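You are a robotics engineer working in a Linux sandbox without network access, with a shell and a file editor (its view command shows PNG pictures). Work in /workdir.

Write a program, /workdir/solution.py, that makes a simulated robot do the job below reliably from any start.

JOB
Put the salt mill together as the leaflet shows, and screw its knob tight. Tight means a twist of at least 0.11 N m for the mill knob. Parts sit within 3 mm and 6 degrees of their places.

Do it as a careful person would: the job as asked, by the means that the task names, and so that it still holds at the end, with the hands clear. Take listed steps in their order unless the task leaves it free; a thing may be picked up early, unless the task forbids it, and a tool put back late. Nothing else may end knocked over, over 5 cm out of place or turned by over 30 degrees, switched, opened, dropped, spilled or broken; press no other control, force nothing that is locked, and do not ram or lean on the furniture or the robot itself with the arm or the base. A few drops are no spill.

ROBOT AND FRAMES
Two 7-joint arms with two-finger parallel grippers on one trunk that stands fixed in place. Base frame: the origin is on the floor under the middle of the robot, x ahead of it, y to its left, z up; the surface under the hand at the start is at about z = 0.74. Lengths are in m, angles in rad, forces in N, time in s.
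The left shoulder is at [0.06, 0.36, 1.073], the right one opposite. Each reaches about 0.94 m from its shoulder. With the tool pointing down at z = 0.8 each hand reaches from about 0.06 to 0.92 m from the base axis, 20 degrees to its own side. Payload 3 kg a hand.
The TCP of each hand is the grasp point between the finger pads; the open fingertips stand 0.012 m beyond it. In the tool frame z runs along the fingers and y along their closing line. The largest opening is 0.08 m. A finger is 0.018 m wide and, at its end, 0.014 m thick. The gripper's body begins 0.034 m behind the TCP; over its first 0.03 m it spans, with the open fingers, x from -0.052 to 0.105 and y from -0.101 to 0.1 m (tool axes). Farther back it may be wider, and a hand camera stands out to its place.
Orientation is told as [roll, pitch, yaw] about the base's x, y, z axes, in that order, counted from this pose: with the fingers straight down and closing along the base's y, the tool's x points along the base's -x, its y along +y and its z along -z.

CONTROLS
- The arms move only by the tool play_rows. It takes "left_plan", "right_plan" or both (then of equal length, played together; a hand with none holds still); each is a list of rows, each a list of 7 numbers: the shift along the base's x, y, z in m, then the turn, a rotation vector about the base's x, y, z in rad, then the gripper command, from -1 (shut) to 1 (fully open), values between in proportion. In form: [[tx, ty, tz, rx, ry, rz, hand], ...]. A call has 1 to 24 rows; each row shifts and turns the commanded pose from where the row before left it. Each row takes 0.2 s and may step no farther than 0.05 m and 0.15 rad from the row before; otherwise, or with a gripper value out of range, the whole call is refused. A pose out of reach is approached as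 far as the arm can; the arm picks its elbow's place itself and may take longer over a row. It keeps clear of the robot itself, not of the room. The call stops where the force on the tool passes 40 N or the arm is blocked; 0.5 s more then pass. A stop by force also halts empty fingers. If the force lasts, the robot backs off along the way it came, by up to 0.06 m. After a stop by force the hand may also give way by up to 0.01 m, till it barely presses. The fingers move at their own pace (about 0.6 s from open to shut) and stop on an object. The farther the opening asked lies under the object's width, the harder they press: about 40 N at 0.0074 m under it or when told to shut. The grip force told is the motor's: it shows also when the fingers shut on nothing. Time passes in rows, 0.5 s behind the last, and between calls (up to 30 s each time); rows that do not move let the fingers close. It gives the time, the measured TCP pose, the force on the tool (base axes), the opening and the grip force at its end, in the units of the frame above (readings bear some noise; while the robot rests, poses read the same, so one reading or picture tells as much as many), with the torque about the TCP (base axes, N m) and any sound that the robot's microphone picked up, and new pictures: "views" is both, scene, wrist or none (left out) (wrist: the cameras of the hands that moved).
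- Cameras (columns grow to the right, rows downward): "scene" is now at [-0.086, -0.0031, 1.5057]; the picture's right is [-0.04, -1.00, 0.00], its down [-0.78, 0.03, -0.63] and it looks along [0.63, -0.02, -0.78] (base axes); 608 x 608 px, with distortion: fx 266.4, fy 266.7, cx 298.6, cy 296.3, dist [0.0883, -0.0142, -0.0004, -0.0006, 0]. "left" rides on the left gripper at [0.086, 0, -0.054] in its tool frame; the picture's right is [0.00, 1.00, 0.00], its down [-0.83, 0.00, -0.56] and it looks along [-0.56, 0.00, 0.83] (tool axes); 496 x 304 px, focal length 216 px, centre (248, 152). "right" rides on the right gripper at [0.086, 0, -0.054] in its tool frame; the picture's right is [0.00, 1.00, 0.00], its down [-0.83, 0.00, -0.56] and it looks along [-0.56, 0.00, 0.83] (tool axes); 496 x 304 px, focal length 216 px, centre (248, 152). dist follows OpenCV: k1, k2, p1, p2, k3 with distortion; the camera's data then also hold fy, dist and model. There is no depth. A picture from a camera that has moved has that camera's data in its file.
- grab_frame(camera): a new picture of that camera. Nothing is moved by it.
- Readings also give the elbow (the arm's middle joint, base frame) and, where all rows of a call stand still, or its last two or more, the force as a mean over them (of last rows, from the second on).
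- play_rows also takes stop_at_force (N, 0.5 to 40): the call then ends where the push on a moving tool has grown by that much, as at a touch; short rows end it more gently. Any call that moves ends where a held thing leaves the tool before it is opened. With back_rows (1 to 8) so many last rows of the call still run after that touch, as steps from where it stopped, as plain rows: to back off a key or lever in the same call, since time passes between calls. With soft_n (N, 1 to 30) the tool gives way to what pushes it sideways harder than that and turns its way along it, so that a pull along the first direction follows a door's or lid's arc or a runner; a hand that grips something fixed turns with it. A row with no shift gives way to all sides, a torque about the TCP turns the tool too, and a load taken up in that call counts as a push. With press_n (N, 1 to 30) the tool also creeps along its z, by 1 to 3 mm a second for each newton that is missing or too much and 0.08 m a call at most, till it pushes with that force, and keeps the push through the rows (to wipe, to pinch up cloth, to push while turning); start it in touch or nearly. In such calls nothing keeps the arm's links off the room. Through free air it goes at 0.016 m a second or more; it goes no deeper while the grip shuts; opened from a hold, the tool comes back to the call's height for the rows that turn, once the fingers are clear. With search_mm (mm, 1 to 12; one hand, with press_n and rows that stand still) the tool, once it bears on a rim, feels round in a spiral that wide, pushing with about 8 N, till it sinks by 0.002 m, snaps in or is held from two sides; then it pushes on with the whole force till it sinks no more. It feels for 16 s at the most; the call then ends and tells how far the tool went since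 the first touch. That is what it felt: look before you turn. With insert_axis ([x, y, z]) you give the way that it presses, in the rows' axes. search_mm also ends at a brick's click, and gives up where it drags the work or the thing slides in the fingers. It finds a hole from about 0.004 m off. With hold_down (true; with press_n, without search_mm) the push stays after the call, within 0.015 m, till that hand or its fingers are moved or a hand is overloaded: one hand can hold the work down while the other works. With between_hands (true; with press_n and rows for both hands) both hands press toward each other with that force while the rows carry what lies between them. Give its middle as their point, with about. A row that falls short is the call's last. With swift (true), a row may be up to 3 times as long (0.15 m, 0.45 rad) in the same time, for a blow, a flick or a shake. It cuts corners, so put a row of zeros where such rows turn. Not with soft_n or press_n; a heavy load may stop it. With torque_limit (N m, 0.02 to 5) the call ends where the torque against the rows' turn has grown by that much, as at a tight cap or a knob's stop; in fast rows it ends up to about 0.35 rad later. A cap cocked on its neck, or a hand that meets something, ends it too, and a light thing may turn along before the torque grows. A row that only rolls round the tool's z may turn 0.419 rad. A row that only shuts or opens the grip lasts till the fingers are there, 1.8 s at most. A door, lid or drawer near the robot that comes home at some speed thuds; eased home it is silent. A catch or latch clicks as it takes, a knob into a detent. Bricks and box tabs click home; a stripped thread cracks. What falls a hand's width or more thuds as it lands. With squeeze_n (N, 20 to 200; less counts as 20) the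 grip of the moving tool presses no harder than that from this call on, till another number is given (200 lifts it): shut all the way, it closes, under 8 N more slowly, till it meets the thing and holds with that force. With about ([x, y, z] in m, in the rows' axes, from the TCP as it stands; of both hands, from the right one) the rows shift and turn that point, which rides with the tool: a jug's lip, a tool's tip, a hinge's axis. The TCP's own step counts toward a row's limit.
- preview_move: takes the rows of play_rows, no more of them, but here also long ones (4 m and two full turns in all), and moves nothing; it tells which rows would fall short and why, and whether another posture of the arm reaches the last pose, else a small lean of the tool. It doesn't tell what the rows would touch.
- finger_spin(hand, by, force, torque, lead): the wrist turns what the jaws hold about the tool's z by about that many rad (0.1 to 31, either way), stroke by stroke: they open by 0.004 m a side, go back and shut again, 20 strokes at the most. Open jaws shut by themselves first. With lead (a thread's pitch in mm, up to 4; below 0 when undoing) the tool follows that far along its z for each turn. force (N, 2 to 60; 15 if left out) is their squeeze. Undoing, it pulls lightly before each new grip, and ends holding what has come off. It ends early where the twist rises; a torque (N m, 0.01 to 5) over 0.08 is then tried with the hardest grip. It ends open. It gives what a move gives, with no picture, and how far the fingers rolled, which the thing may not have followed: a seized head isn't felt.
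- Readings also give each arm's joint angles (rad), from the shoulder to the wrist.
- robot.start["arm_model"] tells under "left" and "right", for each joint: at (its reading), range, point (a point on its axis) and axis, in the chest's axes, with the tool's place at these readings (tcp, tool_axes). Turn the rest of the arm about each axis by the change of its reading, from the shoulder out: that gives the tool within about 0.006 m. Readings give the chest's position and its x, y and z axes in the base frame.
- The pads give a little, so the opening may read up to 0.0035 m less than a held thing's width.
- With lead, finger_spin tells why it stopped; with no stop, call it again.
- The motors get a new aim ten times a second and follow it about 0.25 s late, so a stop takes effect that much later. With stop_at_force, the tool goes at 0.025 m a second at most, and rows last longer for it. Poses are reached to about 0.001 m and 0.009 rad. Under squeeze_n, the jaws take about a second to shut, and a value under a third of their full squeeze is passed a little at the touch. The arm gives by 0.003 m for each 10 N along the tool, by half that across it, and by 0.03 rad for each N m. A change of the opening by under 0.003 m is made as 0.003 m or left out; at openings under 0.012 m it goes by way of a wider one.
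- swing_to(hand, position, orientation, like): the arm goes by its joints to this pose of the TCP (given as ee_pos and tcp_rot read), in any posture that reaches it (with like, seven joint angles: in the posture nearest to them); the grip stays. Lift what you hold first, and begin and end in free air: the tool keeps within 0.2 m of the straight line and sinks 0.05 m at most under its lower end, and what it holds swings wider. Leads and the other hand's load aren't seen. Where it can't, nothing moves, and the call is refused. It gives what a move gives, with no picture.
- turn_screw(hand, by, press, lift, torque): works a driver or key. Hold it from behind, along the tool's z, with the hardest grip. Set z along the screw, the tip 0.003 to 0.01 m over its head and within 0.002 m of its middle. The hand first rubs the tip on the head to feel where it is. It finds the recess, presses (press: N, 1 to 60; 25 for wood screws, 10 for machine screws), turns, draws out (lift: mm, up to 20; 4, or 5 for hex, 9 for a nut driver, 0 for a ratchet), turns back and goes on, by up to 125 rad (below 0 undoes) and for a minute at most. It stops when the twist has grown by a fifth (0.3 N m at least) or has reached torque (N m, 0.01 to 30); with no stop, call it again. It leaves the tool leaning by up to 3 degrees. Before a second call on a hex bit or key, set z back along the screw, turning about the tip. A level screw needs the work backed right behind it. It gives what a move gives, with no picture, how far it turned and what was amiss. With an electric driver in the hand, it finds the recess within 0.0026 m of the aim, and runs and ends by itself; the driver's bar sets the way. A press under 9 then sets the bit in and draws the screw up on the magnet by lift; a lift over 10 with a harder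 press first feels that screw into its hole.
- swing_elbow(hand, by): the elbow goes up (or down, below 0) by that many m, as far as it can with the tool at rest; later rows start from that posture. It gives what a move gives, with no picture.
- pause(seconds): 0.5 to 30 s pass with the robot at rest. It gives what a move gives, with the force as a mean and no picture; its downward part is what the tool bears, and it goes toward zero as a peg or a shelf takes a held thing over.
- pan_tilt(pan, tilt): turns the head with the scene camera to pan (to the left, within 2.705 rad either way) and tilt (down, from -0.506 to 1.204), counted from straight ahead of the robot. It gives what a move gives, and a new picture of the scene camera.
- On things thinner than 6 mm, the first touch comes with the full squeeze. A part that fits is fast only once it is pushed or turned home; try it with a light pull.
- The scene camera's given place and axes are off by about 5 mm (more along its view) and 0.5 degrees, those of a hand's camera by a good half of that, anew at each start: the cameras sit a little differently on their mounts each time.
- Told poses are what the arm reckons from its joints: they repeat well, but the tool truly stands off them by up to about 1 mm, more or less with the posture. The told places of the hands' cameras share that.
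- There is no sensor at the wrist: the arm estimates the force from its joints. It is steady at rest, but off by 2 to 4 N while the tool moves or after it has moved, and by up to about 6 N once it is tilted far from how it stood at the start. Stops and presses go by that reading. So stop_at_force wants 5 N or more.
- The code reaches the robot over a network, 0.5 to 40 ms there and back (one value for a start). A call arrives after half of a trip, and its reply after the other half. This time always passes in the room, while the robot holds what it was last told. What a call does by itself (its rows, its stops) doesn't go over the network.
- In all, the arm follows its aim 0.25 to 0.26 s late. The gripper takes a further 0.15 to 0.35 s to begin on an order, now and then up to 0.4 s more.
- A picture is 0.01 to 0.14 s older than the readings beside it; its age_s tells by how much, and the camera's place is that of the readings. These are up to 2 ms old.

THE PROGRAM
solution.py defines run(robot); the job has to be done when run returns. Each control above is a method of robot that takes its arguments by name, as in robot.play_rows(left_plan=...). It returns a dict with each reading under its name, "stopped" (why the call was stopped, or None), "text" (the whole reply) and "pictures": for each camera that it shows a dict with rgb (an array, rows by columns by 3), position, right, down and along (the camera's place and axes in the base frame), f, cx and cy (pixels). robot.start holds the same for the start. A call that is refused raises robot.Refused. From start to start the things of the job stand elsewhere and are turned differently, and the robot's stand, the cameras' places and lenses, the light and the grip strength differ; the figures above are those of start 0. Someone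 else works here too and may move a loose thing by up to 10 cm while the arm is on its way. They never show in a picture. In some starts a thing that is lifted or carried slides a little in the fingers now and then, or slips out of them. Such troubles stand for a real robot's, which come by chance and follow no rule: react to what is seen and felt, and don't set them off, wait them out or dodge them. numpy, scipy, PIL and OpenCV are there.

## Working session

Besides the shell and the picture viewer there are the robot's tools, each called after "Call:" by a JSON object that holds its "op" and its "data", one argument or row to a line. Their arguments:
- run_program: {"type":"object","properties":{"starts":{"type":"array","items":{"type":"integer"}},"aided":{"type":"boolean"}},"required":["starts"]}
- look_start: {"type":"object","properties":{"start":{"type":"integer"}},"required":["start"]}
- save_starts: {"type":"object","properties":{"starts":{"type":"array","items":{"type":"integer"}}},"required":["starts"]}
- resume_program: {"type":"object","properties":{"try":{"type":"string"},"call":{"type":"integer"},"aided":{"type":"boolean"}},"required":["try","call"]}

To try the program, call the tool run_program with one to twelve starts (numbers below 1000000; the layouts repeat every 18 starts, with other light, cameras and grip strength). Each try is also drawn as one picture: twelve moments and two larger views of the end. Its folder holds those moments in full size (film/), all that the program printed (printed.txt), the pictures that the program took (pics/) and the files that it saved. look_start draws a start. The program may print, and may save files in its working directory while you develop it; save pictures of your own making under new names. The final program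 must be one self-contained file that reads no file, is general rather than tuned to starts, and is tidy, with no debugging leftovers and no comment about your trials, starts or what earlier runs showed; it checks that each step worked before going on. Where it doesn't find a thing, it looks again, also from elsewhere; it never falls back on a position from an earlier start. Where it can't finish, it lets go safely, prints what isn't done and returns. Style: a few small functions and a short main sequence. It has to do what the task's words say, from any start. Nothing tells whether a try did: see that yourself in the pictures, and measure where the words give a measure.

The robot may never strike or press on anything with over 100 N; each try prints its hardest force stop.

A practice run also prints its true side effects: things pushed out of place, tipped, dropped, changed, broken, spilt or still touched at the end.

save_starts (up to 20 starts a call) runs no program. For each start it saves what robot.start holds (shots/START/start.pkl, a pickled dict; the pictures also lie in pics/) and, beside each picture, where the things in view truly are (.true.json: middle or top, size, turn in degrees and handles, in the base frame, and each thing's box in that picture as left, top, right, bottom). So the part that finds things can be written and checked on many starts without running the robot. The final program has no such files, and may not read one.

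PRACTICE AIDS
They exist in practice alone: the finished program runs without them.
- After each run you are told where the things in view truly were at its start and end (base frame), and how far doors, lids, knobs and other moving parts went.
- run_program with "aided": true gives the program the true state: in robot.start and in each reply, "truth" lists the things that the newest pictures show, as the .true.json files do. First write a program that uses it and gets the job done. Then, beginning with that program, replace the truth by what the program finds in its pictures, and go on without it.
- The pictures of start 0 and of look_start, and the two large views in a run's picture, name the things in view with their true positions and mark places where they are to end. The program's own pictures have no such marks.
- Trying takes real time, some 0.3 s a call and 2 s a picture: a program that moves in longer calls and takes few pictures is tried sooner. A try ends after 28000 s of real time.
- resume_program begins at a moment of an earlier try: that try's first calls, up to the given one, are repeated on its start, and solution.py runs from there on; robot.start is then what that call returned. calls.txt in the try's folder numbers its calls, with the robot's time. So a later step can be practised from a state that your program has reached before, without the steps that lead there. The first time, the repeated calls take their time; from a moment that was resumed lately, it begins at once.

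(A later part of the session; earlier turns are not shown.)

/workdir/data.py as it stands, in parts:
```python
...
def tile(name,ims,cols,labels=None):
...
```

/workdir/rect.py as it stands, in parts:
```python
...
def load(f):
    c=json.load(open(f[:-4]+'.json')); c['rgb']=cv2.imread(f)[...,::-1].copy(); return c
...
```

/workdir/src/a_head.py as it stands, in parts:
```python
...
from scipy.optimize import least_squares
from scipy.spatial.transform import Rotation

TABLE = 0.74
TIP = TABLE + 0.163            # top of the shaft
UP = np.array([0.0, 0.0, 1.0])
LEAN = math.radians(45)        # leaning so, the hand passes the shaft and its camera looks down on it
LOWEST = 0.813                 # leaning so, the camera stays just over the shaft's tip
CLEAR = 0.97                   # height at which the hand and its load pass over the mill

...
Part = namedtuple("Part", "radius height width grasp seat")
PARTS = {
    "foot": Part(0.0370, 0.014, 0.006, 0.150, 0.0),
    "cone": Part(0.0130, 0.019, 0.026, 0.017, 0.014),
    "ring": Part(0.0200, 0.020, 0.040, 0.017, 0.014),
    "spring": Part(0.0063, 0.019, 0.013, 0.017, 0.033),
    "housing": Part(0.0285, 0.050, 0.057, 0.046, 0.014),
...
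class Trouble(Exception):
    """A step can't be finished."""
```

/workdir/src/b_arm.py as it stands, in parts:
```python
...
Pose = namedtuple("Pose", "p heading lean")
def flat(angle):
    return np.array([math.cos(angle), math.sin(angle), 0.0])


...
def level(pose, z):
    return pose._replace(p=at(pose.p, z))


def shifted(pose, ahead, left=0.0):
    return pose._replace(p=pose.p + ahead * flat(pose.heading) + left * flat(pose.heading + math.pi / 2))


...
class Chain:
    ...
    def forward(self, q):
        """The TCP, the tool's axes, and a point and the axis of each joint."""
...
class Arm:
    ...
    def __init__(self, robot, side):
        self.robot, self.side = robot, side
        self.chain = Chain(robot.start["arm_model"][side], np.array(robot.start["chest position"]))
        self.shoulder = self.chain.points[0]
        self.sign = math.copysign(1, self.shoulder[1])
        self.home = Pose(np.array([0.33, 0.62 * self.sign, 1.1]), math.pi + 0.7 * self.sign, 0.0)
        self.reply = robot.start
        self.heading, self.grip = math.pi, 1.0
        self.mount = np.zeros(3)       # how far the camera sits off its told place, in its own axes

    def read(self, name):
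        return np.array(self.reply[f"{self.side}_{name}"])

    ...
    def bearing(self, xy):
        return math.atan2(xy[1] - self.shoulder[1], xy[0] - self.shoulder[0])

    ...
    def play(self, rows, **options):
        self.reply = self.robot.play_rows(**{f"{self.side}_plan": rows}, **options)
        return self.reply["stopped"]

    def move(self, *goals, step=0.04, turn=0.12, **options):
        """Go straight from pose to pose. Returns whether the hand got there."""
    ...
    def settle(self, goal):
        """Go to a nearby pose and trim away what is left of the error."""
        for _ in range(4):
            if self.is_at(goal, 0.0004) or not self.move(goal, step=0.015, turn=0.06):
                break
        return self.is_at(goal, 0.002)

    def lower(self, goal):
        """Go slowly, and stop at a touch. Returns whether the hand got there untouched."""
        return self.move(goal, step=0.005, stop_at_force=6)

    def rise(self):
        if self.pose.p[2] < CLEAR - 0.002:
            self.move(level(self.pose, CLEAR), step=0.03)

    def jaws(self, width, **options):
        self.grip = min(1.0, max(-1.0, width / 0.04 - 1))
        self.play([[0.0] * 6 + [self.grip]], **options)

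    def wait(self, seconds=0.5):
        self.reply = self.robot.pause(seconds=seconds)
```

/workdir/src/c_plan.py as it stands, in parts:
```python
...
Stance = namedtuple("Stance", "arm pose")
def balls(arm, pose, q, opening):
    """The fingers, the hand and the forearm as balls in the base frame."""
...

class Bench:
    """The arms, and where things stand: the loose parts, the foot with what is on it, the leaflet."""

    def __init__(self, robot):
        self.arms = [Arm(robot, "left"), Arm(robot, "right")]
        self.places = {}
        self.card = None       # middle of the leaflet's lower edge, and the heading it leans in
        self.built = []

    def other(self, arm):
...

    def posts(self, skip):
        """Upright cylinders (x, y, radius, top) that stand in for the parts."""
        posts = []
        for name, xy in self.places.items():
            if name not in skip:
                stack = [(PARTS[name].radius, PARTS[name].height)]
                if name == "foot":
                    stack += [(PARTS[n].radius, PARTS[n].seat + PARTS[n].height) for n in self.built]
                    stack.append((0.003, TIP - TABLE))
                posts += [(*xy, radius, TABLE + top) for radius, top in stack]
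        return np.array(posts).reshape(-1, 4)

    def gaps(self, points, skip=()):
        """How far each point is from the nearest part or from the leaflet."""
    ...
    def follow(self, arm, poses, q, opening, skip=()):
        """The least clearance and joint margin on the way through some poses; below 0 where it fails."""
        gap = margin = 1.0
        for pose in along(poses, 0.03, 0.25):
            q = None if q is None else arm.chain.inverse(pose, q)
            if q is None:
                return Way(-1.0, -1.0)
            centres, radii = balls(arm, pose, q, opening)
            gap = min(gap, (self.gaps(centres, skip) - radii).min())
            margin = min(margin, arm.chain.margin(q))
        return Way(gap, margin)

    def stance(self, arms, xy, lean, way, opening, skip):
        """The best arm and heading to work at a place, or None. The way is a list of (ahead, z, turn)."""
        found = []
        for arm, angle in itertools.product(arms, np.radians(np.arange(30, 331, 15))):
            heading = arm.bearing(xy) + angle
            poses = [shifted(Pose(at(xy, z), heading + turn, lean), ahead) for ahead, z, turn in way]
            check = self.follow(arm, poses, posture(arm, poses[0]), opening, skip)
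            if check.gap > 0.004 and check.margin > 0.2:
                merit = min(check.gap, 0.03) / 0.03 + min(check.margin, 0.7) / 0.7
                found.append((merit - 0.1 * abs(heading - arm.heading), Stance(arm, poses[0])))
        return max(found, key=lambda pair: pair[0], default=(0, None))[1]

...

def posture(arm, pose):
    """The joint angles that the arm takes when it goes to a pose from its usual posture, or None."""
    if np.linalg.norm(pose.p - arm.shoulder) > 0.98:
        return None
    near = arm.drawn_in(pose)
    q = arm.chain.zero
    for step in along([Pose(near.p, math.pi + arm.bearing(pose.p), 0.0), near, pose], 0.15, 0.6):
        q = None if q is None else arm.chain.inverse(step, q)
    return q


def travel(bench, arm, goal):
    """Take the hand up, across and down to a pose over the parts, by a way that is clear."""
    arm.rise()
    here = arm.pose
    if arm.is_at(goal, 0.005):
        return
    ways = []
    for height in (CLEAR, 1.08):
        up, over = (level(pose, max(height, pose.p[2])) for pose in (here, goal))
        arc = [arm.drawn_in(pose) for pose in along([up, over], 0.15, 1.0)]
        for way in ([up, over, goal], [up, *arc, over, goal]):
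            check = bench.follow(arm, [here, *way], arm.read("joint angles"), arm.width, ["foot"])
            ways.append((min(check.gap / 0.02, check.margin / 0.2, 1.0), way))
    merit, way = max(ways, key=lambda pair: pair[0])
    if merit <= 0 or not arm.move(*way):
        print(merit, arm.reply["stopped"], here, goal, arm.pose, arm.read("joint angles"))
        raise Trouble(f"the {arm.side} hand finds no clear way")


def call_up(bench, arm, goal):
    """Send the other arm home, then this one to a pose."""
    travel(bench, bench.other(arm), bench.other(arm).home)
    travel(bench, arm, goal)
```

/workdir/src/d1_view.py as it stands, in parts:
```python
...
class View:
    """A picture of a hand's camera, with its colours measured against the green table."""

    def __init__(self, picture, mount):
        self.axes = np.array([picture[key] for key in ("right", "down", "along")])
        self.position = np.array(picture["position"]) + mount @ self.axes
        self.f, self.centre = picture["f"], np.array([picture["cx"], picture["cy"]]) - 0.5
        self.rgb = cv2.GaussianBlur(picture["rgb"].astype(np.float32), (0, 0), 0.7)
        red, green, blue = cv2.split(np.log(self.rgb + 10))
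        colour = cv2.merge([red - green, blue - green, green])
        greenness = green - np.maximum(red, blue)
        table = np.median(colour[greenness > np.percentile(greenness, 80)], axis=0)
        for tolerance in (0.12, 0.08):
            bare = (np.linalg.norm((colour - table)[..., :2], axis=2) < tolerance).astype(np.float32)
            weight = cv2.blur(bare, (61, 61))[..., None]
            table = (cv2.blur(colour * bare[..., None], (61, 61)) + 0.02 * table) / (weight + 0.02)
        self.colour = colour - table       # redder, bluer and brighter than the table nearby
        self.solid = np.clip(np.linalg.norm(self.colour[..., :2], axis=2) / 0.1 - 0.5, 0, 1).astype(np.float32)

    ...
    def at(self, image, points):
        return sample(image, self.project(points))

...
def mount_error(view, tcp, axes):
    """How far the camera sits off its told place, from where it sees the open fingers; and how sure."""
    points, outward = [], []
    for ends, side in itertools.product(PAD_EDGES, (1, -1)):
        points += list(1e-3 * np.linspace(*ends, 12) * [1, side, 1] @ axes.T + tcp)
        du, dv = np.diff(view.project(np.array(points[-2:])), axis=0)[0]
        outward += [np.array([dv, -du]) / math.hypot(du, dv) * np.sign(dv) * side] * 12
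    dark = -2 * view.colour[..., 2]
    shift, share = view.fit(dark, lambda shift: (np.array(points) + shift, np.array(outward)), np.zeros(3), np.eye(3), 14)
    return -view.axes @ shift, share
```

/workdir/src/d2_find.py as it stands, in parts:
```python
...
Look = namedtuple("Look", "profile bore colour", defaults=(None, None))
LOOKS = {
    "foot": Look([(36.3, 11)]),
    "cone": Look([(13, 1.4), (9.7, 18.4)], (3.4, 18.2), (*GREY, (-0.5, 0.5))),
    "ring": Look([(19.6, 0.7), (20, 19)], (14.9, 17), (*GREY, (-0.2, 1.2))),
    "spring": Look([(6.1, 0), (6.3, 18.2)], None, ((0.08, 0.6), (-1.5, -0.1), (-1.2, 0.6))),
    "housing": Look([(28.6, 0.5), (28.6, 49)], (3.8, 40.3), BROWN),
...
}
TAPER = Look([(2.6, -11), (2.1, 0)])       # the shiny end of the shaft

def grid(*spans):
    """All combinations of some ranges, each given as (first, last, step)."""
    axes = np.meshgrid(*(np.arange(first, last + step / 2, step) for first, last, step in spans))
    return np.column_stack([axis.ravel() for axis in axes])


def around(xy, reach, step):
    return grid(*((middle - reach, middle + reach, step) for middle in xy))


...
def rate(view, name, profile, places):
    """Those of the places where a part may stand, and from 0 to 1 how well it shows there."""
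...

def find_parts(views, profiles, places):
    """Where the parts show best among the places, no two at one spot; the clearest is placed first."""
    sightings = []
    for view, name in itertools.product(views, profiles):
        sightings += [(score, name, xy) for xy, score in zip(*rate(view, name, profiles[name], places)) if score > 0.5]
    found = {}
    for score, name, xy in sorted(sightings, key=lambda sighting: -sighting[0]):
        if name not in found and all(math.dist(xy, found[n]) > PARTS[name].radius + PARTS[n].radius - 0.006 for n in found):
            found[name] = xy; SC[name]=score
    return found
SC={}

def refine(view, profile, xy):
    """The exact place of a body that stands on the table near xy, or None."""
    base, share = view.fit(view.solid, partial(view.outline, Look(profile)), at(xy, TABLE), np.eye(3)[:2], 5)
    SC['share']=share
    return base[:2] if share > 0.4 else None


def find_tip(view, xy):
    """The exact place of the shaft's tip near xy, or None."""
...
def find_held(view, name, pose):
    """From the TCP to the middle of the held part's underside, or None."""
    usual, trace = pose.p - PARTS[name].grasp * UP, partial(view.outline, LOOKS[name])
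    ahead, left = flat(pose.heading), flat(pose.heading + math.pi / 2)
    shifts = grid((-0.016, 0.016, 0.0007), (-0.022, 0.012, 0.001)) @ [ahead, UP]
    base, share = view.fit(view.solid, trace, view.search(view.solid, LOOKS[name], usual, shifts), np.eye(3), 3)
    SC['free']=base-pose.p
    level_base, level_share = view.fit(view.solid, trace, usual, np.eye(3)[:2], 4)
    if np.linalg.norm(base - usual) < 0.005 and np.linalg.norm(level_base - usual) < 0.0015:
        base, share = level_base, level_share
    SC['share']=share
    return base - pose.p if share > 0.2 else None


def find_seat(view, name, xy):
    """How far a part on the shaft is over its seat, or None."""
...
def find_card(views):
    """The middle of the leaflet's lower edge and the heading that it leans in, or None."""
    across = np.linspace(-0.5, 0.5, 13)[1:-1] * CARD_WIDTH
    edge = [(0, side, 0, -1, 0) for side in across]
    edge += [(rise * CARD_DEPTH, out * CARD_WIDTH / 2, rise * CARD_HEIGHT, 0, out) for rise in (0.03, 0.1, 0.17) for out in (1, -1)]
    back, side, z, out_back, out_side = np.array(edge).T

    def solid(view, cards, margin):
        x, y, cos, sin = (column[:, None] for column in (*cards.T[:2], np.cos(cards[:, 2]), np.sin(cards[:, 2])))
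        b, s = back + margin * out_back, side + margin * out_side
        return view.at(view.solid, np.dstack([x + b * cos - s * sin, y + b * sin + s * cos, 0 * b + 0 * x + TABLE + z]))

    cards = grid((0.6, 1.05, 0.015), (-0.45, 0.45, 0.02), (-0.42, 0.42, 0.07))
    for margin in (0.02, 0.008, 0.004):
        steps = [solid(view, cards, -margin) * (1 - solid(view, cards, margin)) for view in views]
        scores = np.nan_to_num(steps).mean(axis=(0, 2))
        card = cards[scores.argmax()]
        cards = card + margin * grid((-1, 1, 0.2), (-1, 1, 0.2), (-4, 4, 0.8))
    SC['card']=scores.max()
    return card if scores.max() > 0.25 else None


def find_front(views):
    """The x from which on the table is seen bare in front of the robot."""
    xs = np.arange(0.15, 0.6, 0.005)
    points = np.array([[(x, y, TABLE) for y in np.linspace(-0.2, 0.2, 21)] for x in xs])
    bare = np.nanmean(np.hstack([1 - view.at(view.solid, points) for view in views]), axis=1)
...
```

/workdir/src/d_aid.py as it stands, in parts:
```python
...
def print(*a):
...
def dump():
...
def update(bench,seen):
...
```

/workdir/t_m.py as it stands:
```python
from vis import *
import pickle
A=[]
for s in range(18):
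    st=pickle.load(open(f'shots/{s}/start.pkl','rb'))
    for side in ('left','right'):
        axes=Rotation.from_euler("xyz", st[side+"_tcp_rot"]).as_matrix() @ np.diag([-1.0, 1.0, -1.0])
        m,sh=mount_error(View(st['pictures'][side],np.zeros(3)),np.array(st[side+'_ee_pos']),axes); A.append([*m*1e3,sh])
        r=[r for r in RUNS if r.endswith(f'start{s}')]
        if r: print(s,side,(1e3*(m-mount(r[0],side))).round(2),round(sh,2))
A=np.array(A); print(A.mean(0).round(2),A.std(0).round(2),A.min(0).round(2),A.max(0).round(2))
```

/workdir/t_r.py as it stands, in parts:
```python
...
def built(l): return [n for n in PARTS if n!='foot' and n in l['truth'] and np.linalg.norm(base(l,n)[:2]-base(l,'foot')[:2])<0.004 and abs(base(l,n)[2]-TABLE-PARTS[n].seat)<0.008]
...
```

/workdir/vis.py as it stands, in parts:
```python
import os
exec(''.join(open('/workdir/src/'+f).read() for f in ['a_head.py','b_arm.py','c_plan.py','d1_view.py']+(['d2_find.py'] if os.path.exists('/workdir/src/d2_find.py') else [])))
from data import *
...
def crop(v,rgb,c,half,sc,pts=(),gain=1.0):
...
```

```bash
cd /workdir && mkdir -p src_old2 && cp src/* src_old2/ && rm -f src/x_*.py src/d_aid.py && python - <<'EOF'
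s=open('src/a_head.py').read()
s=s.replace("CLEAR = 0.97                   #","CLEAR = 0.985                  #").replace("Part(0.0370, 0.014, 0.006, 0.150, 0.0)","Part(0.0370, 0.014, 0.006, 0.139, 0.0)")
open('src/a_head.py','w').write(s)

s=open('src/d1_view.py').read()
s=s.replace('''    def __init__(self, picture, mount):''','''    def __init__(self, picture):''').replace('''np.array(picture["position"]) + mount @ self.axes''','''np.array(picture["position"])''')
s=s.replace("np.zeros(3), np.eye(3), 14)","np.zeros(3), np.eye(3), 22)")
open('src/d1_view.py','w').write(s)

s=open('src/b_arm.py').read()
s=s.replace('''        self.mount = np.zeros(3)       # how far the camera sits off its told place, in its own axes
''','''        self.load = None       # name of the part in the jaws
        self.mounts = []       # measures of how far the camera sits off its told place
''')
s+='''
    def holds(self):
        width = PARTS[self.load].width if self.load else math.nan
        return 0.88 * width - 0.002 < self.width < width + 0.001

    def look(self):
        """A new picture. With the jaws wide open it also serves to measure the camera's place."""
        self.wait()
        view = View(self.robot.grab_frame(camera=self.side)["pictures"][self.side])
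        if self.width > 0.0798:
            error, share = mount_error(view, self.pose.p, self.axes)
            self.mounts += [error] * int(share > 0.8)
        if not self.mounts:
            raise Trouble(f"the {self.side} camera doesn't make out its fingers")
        view.position += np.median(self.mounts, axis=0) @ view.axes
        return view
'''
open('src/b_arm.py','w').write(s)

s=open('src/c_plan.py').read()
s=s.replace('''class Bench:''','''def resting(arm):
    """The whole arm at its home as balls, with the room that the robot keeps round them."""
    q = posture(arm, arm.home)
    centres, radii = balls(arm, arm.home, q, 0.08)
    upper = np.linspace(arm.shoulder, arm.chain.forward(q)[2][3], 5)
    column = np.linspace(arm.shoulder, at(arm.shoulder, TABLE), 5)
    return np.vstack([centres, upper, column]), np.r_[radii, np.full(10, 0.1)] + 0.03


class Bench:''')
s=s.replace('''        self.places = {}
        self.card = None       # middle of the leaflet's lower edge, and the heading it leans in
        self.built = []
''','''        self.resting = {arm: resting(arm) for arm in self.arms}
        self.places, self.built = {}, []
        self.card = None       # middle of the leaflet's lower edge, and the heading it leans in
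        self.front = None      # x of the table's front edge
        self.latest, self.failed = None, []    # the stance in use, and those that led to trouble
''')
s=s.replace('''    def posts(self, skip):''','''    def profiles(self):
        """The profile of each thing that stands on the table; the foot's takes in what is built on it."""
        profiles = {name: LOOKS[name].profile for name in PARTS if name not in self.built}
        profiles["foot"] = profiles["foot"] + [(radius, z + 1e3 * PARTS[name].seat) for name in self.built
                                               for radius, z in LOOKS[name].profile if radius > 20]
        return profiles

    def posts(self, skip):''')
s=s.replace('''        gap = margin = 1.0
''','''        gap = margin = 1.0
        others, sizes = self.resting[self.other(arm)]
''')
s=s.replace('''            gap = min(gap, (self.gaps(centres, skip) - radii).min())
''','''            apart = np.minimum(self.gaps(centres, skip), (cdist(centres, others) - sizes).min(axis=1))
            gap = min(gap, (apart - radii).min())
''')
i=s.index('    def stance('); j=s.index('def posture(')
s=s[:i]+'''    def stance(self, arms, xy, leans, way, opening, skip):
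        """The best arm and heading to work at a place, with the first of the leans that has room.
        The way is a list of (ahead, z, turn); the stance holds its first pose."""
        for lean in leans:
            found = []
            for arm, angle in itertools.product(arms, np.radians(np.arange(30, 331, 15))):
                heading = arm.bearing(xy) + angle
                poses = [shifted(Pose(at(xy, z), heading + turn, lean), ahead) for ahead, z, turn in way]
                check = self.follow(arm, poses, posture(arm, poses[0]), opening, skip)
                if check.gap > 0.004 and check.margin > 0.2:
                    failures = sum(old.arm is arm and math.dist(old.pose.p, poses[0].p) < 0.08
                                   and abs(old.pose.heading - heading) < 0.4 for old in self.failed)
                    merit = min(check.gap, 0.03) / 0.03 + min(check.margin, 0.7) / 0.7 - failures
                    found.append((merit - 0.1 * abs(heading - arm.heading), Stance(arm, poses[0])))
            if found:
                self.latest = max(found, key=lambda pair: pair[0])[1]
                return self.latest
        raise Trouble(f"no hand has room to work at {np.round(xy, 2)}")

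    def room(self, xy, name):
        """Free room for a part at a place on the table; none near its edge or where an arm reaches badly."""
        if xy[0] < self.front + 0.1 or max(math.dist(xy, arm.shoulder[:2]) for arm in self.arms) > 0.68:
            return 0.0
        room = self.gaps(at(xy, TABLE)[None], [name])[0]
        return room if name == "foot" else min(room, math.dist(xy, self.places["foot"]) - 0.08)

    def free_place(self, name):
        """A roomy place in front of the robot to put a part."""
        return max(grid((0.36, 0.64, 0.02), (-0.24, 0.24, 0.03)),
                   key=lambda xy: min(self.room(xy, name), 0.13) - 0.2 * math.dist(xy, (0.47, 0)))


'''+s[j:]
s=s.replace('''        print(merit, arm.reply["stopped"], here, goal, arm.pose, arm.read("joint angles"))
        raise Trouble(f"the {arm.side} hand finds no clear way")''','''        raise Trouble(f"the {arm.side} hand doesn't get through: {arm.reply['stopped'] or 'no clear way'}")''')
s=s.replace("for height in (CLEAR, 1.08)","for height in (CLEAR, 1.09)")
open('src/c_plan.py','w').write(s)
s=open('src/a_head.py').read()
s=s.replace("from scipy.spatial.transform","from scipy.spatial.distance import cdist\nfrom scipy.spatial.transform")
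open('src/a_head.py','w').write(s)

s=open('src/d2_find.py').read()
i=s.index('def find_parts('); j=s.index('def refine(')
s=s[:i]+'''def find_parts(views, profiles, places):
    """Where each part shows best among its places, and how well. The clearest comes first and takes its spot."""
    sightings = []
    for view, name in itertools.product(views, profiles):
        rated = zip(*rate(view, name, profiles[name], places[name]))
        sightings += [(name, Sighting(xy, score)) for xy, score in rated if score > 0.5]
    found = {}
    for name, new in sorted(sightings, key=lambda pair: -pair[1].score):
        if name not in found and all(math.dist(new.xy, old.xy) > PARTS[name].radius + PARTS[other].radius - 0.006
                                     for other, old in found.items()):
            found[name] = new
    return found


'''+s[j:]
s=s.replace("TAPER = Look(",'Sighting = namedtuple("Sighting", "xy score")\nTAPER = Look(')
s=s.replace("    SC['share']=share\n","").replace("    SC['free']=base-pose.p\n","").replace("    SC['card']=scores.max()\n","")
s=s.replace('''    """From the TCP to the middle of the held part's underside, or None."""''','''    """From the TCP to the middle of the held part's underside, and the share of its outline that was found."""''')
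s=s.replace('''    ahead, left = flat(pose.heading), flat(pose.heading + math.pi / 2)
''','').replace("@ [ahead, UP]","@ [flat(pose.heading), UP]").replace("    return base - pose.p if share > 0.2 else None","    return base - pose.p, share")
open('src/d2_find.py','w').write(s)
EOF
cat > src/e_job.py <<'EOF'


# ---------------------------------------------------------------- looking

# Where the hands look down from, as (x, y towards the arm's own side); the second round only if something is missed.
LOOKOUTS = [(0.6, 0.27), (0.6, 0.0)], [(0.5, 0.42), (0.66, 0.14), (0.5, -0.1)]


def survey(bench):
    """Find the table's edge, the leaflet, the mill and every loose part."""
    views, profiles = [], bench.profiles()
    for lookouts in LOOKOUTS:
        for arm, (x, y) in itertools.product(bench.arms, lookouts):
            call_up(bench, arm, Pose(np.array([x, y * arm.sign - 0.09, 1.1]), math.pi + arm.sign * math.pi / 2, 0.6))
            arm.jaws(0.08)
            views.append(arm.look())
        bench.card, bench.front = find_card(views), find_front(views)
        table = grid((bench.front, 1.0, 0.0025), (-0.68, 0.55, 0.0025))
        found = find_parts(views, profiles, dict.fromkeys(profiles, table))
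        bench.places.update({name: sighting.xy for name, sighting in found.items()})
        missing = [name for name in profiles if name not in found] + ["leaflet"] * (bench.card is None)
        if not missing:
            return
    raise Trouble(f"not seen standing on the table: {', '.join(missing)}")


def sight(bench, arm, name):
    """Find a part anew, and note where those near it are now. Returns how far it is from where it was believed."""
    view, believed = arm.look(), bench.places[name]
    profiles = {other: profile for other, profile in bench.profiles().items() if other != arm.load}
    found = find_parts([view], profiles, {other: around(bench.places[other], 0.12, 0.002) for other in profiles})
    exact = refine(view, profiles[name], found[name].xy) if name in found else None
    if exact is None:
        raise Trouble(f"the {name} isn't where it was")
    bench.places.update({other: sighting.xy for other, sighting in found.items() if sighting.score > 0.8})
    bench.places[name] = exact
    return math.dist(exact, believed)


# ---------------------------------------------------------------- picking up and putting down

def opening(name):
    return min(0.08, PARTS[name].width + 0.026)


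def approach(bench, name, leans):
    """Bring a hand close over a loose part that is seen to stand still. Returns the stance to grasp it."""
    part = PARTS[name]
    low, hover = TABLE + part.grasp, TABLE + max(part.height, part.grasp + 0.02) + 0.025
    for _ in range(4):
        arm, pose = bench.stance(bench.arms, bench.places[name], leans, [(0, CLEAR, 0), (0, low, 0)], opening(name), [name])
        call_up(bench, arm, pose)
        arm.jaws(opening(name))
        for z in (CLEAR, hover, hover):
            arm.move(pose._replace(p=at(bench.places[name], z)))
            moved = sight(bench, arm, name)
            grasp = pose._replace(p=at(bench.places[name], low))
            way = bench.follow(arm, [level(grasp, z), grasp], arm.read("joint angles"), opening(name), [name])
            if moved > 0.015 or way.gap < 0.002:
                break
            if z == hover and moved < 0.004 and arm.settle(level(grasp, hover)):
                return Stance(arm, grasp)
    raise Trouble(f"the {name} can't be got at")


def pick(bench, name, leans):
    """Lift a loose part. Returns the arm that holds it."""
    arm, grasp = approach(bench, name, leans)
    if not (arm.lower(grasp) and arm.settle(grasp)):
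        raise Trouble(f"the fingers meet something on the way down to the {name}")
    arm.jaws(0, squeeze_n=25)
    arm.wait()
    arm.load = name
    if arm.holds():
        arm.rise()
    if not arm.holds():
        raise Trouble(f"the {name} isn't in the jaws")
    return arm


def let_go(arm):
    arm.jaws(arm.width + 0.016)
    arm.load = None
    arm.rise()


def put_aside(bench, arm):
    """Stand the held part on a free place in front of the robot."""
    name = arm.load
    place, low = bench.free_place(name), TABLE + PARTS[name].grasp
    _, pose = bench.stance([arm], place, [arm.pose.lean], [(0, CLEAR, 0), (0, low, 0)], opening(name), [name])
    travel(bench, arm, pose)
    arm.move(level(pose, low + 0.035))
    arm.lower(level(pose, low - 0.0005))
    if not arm.holds():
        raise Trouble(f"the {name} slipped out")
    let_go(arm)
    bench.places[name] = place


def fetch(bench, name, lean):
    """Pick a part up at the lean that fitting it takes, by way of a free place if it stands badly for that."""
    arm = pick(bench, name, [lean, LEAN, 0.4, 0.0])
    if abs(arm.pose.lean - lean) > 0.05:
        put_aside(bench, arm)
        arm = pick(bench, name, [lean])
    return arm


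# ---------------------------------------------------------------- the steps of the job

STEEP = math.radians(68)       # leaning so, the hand gets all the way down beside the shaft
LEVEL = math.radians(82)
BACK = 0.125                   # from so far back the hand's camera sees the whole mill


def make_room(bench):
    """Bring the foot to where both hands can work round it."""
    if bench.room(bench.places["foot"], "foot") < 0.10:
        put_aside(bench, pick(bench, "foot", [0.0, 0.35, LEAN]))


def come_to_mill(bench, arms, lean, way, opening):
    """Bring a hand to where it sees the mill and has room for a way there. Returns its stance over the shaft."""
    for _ in range(3):
        skip = ["foot"] + [arm.load for arm in arms]
        arm, pose = bench.stance(arms, bench.places["foot"], [lean], [(-BACK, CLEAR, 0), *way], opening, skip)
        call_up(bench, arm, pose)
        if sight(bench, arm, "foot") < 0.015:
            return Stance(arm, pose._replace(p=at(bench.places["foot"], CLEAR)))
    raise Trouble("the mill doesn't stand still")


def aim(bench, arm, pose):
    """Look at the held part and at the shaft's tip from both sides.
    Returns the pose that sets the part's underside on the middle of the tip."""
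    offset, _ = find_held(arm.look(), arm.load, arm.pose)
    over = level(pose, TIP + 0.018 + max(-offset[2], PARTS[arm.load].grasp))
    tips, offsets = [], []
    for ahead, left in ((-0.045, 0.06), (-0.045, -0.06), (-0.07, -0.04), (-0.07, 0.04)):
        if not arm.move(shifted(over, ahead, left)) or not arm.holds():
            raise Trouble(f"the {arm.load} slipped out or met something")
        view = arm.look()
        tips += [tip for tip in [find_tip(view, bench.places["foot"])] if tip is not None]
        offsets += [offset for offset, share in [find_held(view, arm.load, arm.pose)] if share > 0.2]
        pairs = [pair for pair in itertools.combinations(tips, 2) if math.dist(*pair) < 0.002]
        if pairs and offsets:
            bench.places["foot"] = np.mean(pairs[0], axis=0)
            return pose._replace(p=at(bench.places["foot"], TIP) - offsets[-1])
    raise Trouble(f"the shaft's tip or the {arm.load} in the jaws isn't made out")


def thread(bench, arm, pose, depth):
    """Lower the held part over the shaft till its underside is depth below the tip, or as far as the hand can go."""
    for nudge in (0.0, 0.0, 0.0012, -0.0012):
        on_tip = shifted(aim(bench, arm, pose), nudge)
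        low = max(LOWEST, on_tip.p[2] - depth)
        arm.move(level(on_tip, on_tip.p[2] + 0.018))
        arm.settle(level(on_tip, on_tip.p[2] + 0.006))
        arm.lower(level(on_tip, max(LOWEST, low - 0.002)))
        if arm.pose.p[2] < low + 0.0025 or (not arm.holds() and arm.pose.p[2] < on_tip.p[2] - 0.005):
            return
        arm.move(level(on_tip, on_tip.p[2] + 0.018), step=0.02)
        arm.move(shifted(level(pose, CLEAR), -0.07))
    raise Trouble(f"the {arm.load} doesn't go on the shaft")


def eye_height(name):
    return TABLE + PARTS[name].seat + PARTS[name].height + 0.085


def put_on(bench, name):
    """Put one part on the shaft."""
    part, arm = PARTS[name], fetch(bench, name, LEAN)
    low = max(LOWEST, TABLE + part.seat + part.grasp)
    way = [(-BACK, eye_height(name), 0), (0, TIP + part.grasp, 0), (0, low, 0)]
    thread(bench, arm, come_to_mill(bench, [arm], LEAN, way, opening(name)).pose, TIP - TABLE - part.seat)
    let_go(arm)
    del bench.places[name]
    bench.built.append(name)


def check_seat(bench, name):
    """See that a part has gone down the shaft to its seat."""
    arm, pose = bench.latest
    if bench.failed and bench.failed[-1] is bench.latest:
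        arm, pose = come_to_mill(bench, bench.arms, LEAN, [(-BACK, eye_height(name), 0)], 0.08)
    pose = shifted(pose._replace(p=at(bench.places["foot"], CLEAR)), -BACK)
    arm.move(pose, level(pose, eye_height(name)))
    over = find_seat(arm.look(), name, bench.places["foot"])
    if over is None or over > 0.007:
        raise Trouble(f"the {name} isn't seen on its seat")


def centre_cone(bench):
    """Feel that the cone is down on the square, turning it till it is, and leave it in the middle of its play."""
    over, on = TABLE + 0.047, TABLE + 0.04
    way = [(0, CLEAR, 0), (0, on, 0), (0, on, 0.3)]
    arm, pose = come_to_mill(bench, bench.arms, STEEP, way, 0.04)
    arm.jaws(0.04)
    arm.move(pose, level(pose, over + 0.03))
    for _ in range(8):
        arm.settle(level(pose, over))
        arm.jaws(0.013, squeeze_n=20)
        if arm.width < 0.015:
            break
        arm.move(level(pose, over)._replace(heading=pose.heading + 0.3), turn=0.05)
        arm.jaws(0.035)
    else:
        raise Trouble("the cone doesn't go down on its square")
    arm.jaws(0.035)
    arm.settle(level(pose, on))
    arm.jaws(0, squeeze_n=20)
    if not 0.016 < arm.width < 0.028:
        raise Trouble("the cone isn't felt on the shaft")
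    arm.move(level(pose, on)._replace(heading=pose.heading + 0.3), turn=0.05)
    arm.settle(level(pose, on)._replace(heading=pose.heading + 0.18))
    let_go(arm)


def steady(bench, arm):
    """Hold the mill by its housing and press it on the table."""
    z = TABLE + 0.052
    arm.jaws(0.08)
    _, pose = come_to_mill(bench, [arm], LEVEL, [(-0.09, z, 0), (0, z, 0)], 0.08)
    grip = shifted(level(pose, z), -0.002)
    if not (arm.move(shifted(grip, -0.09), shifted(grip, -0.04)) and arm.lower(grip)):
        raise Trouble("the fingers meet something on the way to the housing")
    arm.jaws(0, squeeze_n=40)
    arm.wait()
    if abs(arm.width - PARTS["housing"].width) > 0.004:
        raise Trouble("the housing isn't in the jaws")
    arm.play([[0.0] * 6 + [arm.grip]] * 10, press_n=15, insert_axis=[0, 0, -1], hold_down=True)


def set_knob(bench):
    """With the mill held by one hand, set the knob on the end of the shaft with the other."""
    arm = fetch(bench, "knob", 0.0)
    steady(bench, bench.other(arm))
    way = [(0, CLEAR, 0), (0, TIP, -1.0), (0, TIP, 1.0)]
    _, pose = bench.stance([arm], bench.places["foot"], [0.0], way, 0.04, ["foot", "knob"])
    travel(bench, arm, pose)
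    thread(bench, arm, pose, 0.005)
    return arm


def screw_knob(bench):
    """Set the knob on, spin it down till the twist is well over the one asked for, and snug it."""
    arm = set_knob(bench)
    rolled = 0.0
    for _ in range(8):
        arm.reply = arm.robot.finger_spin(hand=arm.side, by=31, force=15, torque=0.2, lead=1)
        arm.load = None
        rolled += abs(arm.reply["fingers rolled"])
        if arm.width < PARTS["knob"].width:
            raise Trouble("the knob has left the shaft")
        if "twist" in arm.reply["text"] and rolled > 5.5 * 2 * math.pi:
            break
    else:
        raise Trouble("the knob doesn't get tight")
    arm.jaws(0, squeeze_n=30)
    arm.move(arm.pose._replace(heading=arm.pose.heading - 0.3), turn=0.05)
    let_go(arm)


# ---------------------------------------------------------------- the job

def withdraw(bench):
    """Free both hands: let go of the mill, put down what is carried, and go home."""
    for arm in sorted(bench.arms, key=lambda arm: arm.pose.lean):
        if not arm.holds():
            arm.load = None
            arm.jaws(0.08 if arm.pose.lean > STEEP + 0.1 else min(0.08, max(arm.width + 0.016, 0.045)))
        if arm.pose.lean > STEEP + 0.1 and arm.pose.p[2] < TIP:
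            arm.move(shifted(arm.pose, -0.09))
        travel(bench, arm, arm.home._replace(lean=arm.pose.lean if arm.load else 0.0))
    for arm in bench.arms:
        if arm.load:
            put_aside(bench, arm)


def persist(robot, bench, step):
    """Do a step; after trouble free the hands, look over the table and try it afresh. Returns the last trouble."""
    for attempt in range(5):
        try:
            if attempt:
                withdraw(bench)
                survey(bench)
            return step(bench)
        except (Trouble, robot.Refused) as trouble:
            reason = trouble
            bench.failed += [bench.latest] * (bench.latest is not None)
    return reason


def run(robot):
    bench = Bench(robot)
    steps = {"find the parts": survey, "make room round the foot": make_room}
    for name in list(PARTS)[1:-1]:
        steps[f"put on the {name}"] = partial(put_on, name=name)
        steps[f"see that the {name} sits"] = centre_cone if name == "cone" else partial(check_seat, name=name)
    steps["screw the knob tight"] = screw_knob
    for index, step in enumerate(steps.values()):
        reason = persist(robot, bench, step)
        if reason:
            print(f"Stopped, as {reason}. Not done: {'; '.join(list(steps)[index:])}.")
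            break
    try:
        withdraw(bench)
    except (Trouble, robot.Refused) as trouble:
        print(f"The hands aren't home, as {trouble}.")
EOF
cat > src/z_dev.py <<'EOF'


# ---- development only
import pickle, builtins, time, traceback
NAMES={'mill foot':'foot','grinding cone':'cone','grinding ring':'ring','mill spring':'spring','mill housing':'housing','clear barrel':'barrel','barrel plate':'plate','mill head':'head','mill knob':'knob','salt mill leaflet':'card'}
TRUTH={}; LOG=[]; STACK=[]; CLOCK=[0]
def note(*a,loud=False):
    t=f'{CLOCK[0]:.0f}s '+' '.join(map(str,a)).replace('np.float64',''); open('notes.txt','a').write(t+'\n')
    if loud: builtins.print(t[:230])
class Spy:
    def __init__(s,r): s.r=r; s.start=r.start; s.Refused=r.Refused; s.arm={}
    def __getattr__(s,k):
        def call(**kw):
            o=getattr(s.r,k)(**kw); CLOCK[0]=o.get('clock',CLOCK[0]); seen=[]
            for x in o.get('truth') or []:
                if x['name'] in NAMES: TRUTH[NAMES[x['name']]]=x; seen.append(NAMES[x['name']])
            ex=[l for l in o['text'].split('\n') if not l.startswith(('left','right','chest','head p','clock'))]
            if k=='grab_frame':
                a=s.arm[kw['camera']]
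                LOG.append(dict(tag=STACK[-1][0] if STACK else '',name=a.load or next((x[1] for x in STACK[::-1] if x[1]),''),side=a.side,pic=o['pictures'][a.side],truth=dict(TRUTH),seen=seen,tcp=a.pose.p,axes=a.axes,width=a.width,heading=a.pose.heading,lean=a.pose.lean,clock=CLOCK[0],mounts=a.mounts))
            elif ex: note('   ',k,[e[:150] for e in ex],loud=any(w in ' '.join(ex) for w in ('thud','left the','crack','blocked','short','40')) and k!='finger_spin')
            return o
        return call
def _fmt(v):
    if isinstance(v,Pose): return f'({v.p.round(4)} h{math.degrees(v.heading):.0f} l{math.degrees(v.lean):.0f})'
    if isinstance(v,Arm): return f'{v.side} {_fmt(v.pose)} w{v.width:.4f}'
    if isinstance(v,np.ndarray): return str(v.round(4))
    if isinstance(v,dict): return '{'+', '.join(f'{k}:{_fmt(x)}' for k,x in v.items())+'}'
    if isinstance(v,tuple): return '('+', '.join(map(_fmt,v))+')'
    if isinstance(v,(float,np.floating)): return f'{v:.4f}'
    return str(v)
def _wrap(name):
    f=globals()[name]
    def g(*a,**k):
        n=k.get('name') or next((x for x in a if isinstance(x,str)),''); arm=next((x for x in a if isinstance(x,Arm)),None)
        push=not name.startswith(('find','refine'))
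        if push: STACK.append((name,n))
        try:
            r=f(*a,**k); t=TRUTH.get(n or (arm and arm.load) or 'foot')
            if name!='find_parts' or len(a[0])>1: note(' '*len(STACK),f'[{len(LOG)-1}]',name,n,'->',_fmt(r),_fmt(arm) if arm else '',f"| {t['centre'][:2]} z{t['foot_top_z'][0]} t{t['tilt']} y{t['yaw']}" if t else '')
            if name=='sight' and r>0.012: note('MOVED',n,round(r,3),loud=True)
            return r
        except Exception as e:
            if not getattr(e,'told',0): e.told=1; note(f'[{len(LOG)-1}] TROUBLE in',[s for s in STACK],repr(e),loud=True)
            raise
        finally:
            if push: STACK.pop()
    globals()[name]=g
for _n in 'survey sight approach pick put_aside come_to_mill aim thread put_on check_seat centre_cone steady set_knob screw_knob withdraw find_parts find_tip find_held find_seat find_card find_front'.split(): _wrap(_n)
_run=run; _Bench=Bench
def Bench(robot):
    b=_Bench(robot); robot.arm.update({a.side:a for a in b.arms}); return b
def run(robot):
    try: _run(Spy(robot))
    except Exception: builtins.print(traceback.format_exc())
    finally: pickle.dump(LOG,open('log.pkl','wb')); builtins.print('end',round(CLOCK[0]),'s',len(LOG),'pictures')
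EOF
cat > build.sh <<'EOF'
#!/bin/sh
# ./build.sh dev -> with logging ; ./build.sh -> final
cd /workdir
cat src/a_head.py src/b_arm.py src/c_plan.py src/d1_view.py src/d2_find.py src/e_job.py > solution.py
[ "$1" = dev ] && cat src/z_dev.py >> solution.py
python -c "import solution"
EOF
sed -i 's/View(l\[.pic.\],np.zeros(3))/View(l["pic"])/; s/    if .v. not in l: .*/    if "v" not in l:\n        v=l["v"]=View(l["pic"]); v.position+=(np.median(l["mounts"],0) if "mounts" in l else mount(l["run"],l["side"]))@v.axes/' vis.py && sed -i "s/View(st\['pictures'\]\[side\],np.zeros(3))/View(st['pictures'][side])/" t_m.py && python t_m.py | tail -1; ./build.sh dev; python -m pyflakes solution.py 2>/dev/null; wc -l solution.py
```

```text
[ 0.3  -0.83 -0.44  0.99] [1.68 2.1  2.9  0.07] [-4.17 -9.12 -5.32  0.6 ] [2.96 4.   5.72 1.  ]
1011 solution.py
```

```bash
cd /workdir && cat >> t_m.py <<'EOF'
k=A[:,3].argmin(); s,side=k//2,('left','right')[k%2]; print(s,side,A[k])
st=pickle.load(open(f'shots/{s}/start.pkl','rb')); v=View(st['pictures'][side]); axes=Rotation.from_euler("xyz", st[side+"_tcp_rot"]).as_matrix() @ np.diag([-1.0, 1.0, -1.0])
mount_error(v,np.array(st[side+'_ee_pos']),axes)
tile('v/a.png',[crop(v,st['pictures'][side]['rgb'],(248+sg*120,245),70,4,[(v.dbg[0],(255,0,0)),(v.dbg[1],(0,255,255))]) for sg in (1,-1)],2)
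EOF
python t_m.py | tail -1
```

```text
14 left [-4.1718514  -9.11970992 -3.5235441   0.60072678]Traceback (most recent call last):
  File "/workdir/t_m.py", line 15, in <module>
    tile('v/a.png',[crop(v,st['pictures'][side]['rgb'],(248+sg*120,245),70,4,[(v.dbg[0],(255,0,0)),(v.dbg[1],(0,255,255))]) for sg in (1,-1)],2)
                    ~~~~^^^^^^^^^^^^^^^^^^^^^^^^^^^^^^^^^^^^^^^^^^^^^^^^^^^^^^^^^^^^^^^^^^^^^^^^^^^^^^^^^^^^^^^^^^^^^^^^^^^
  File "/workdir/vis.py", line 18, in crop
    im=cv2.warpAffine(rgb,M,(int(2*half*sc),)*2,flags=cv2.INTER_CUBIC)
cv2.error: OpenCV(4.12.0) /io/opencv/modules/imgproc/src/imgwarp.cpp:2729: error: (-215:Assertion failed) (M0.type() == CV_32F || M0.type() == CV_64F) && M0.rows == 2 && M0.cols == 3 in function 'warpAffine'
```

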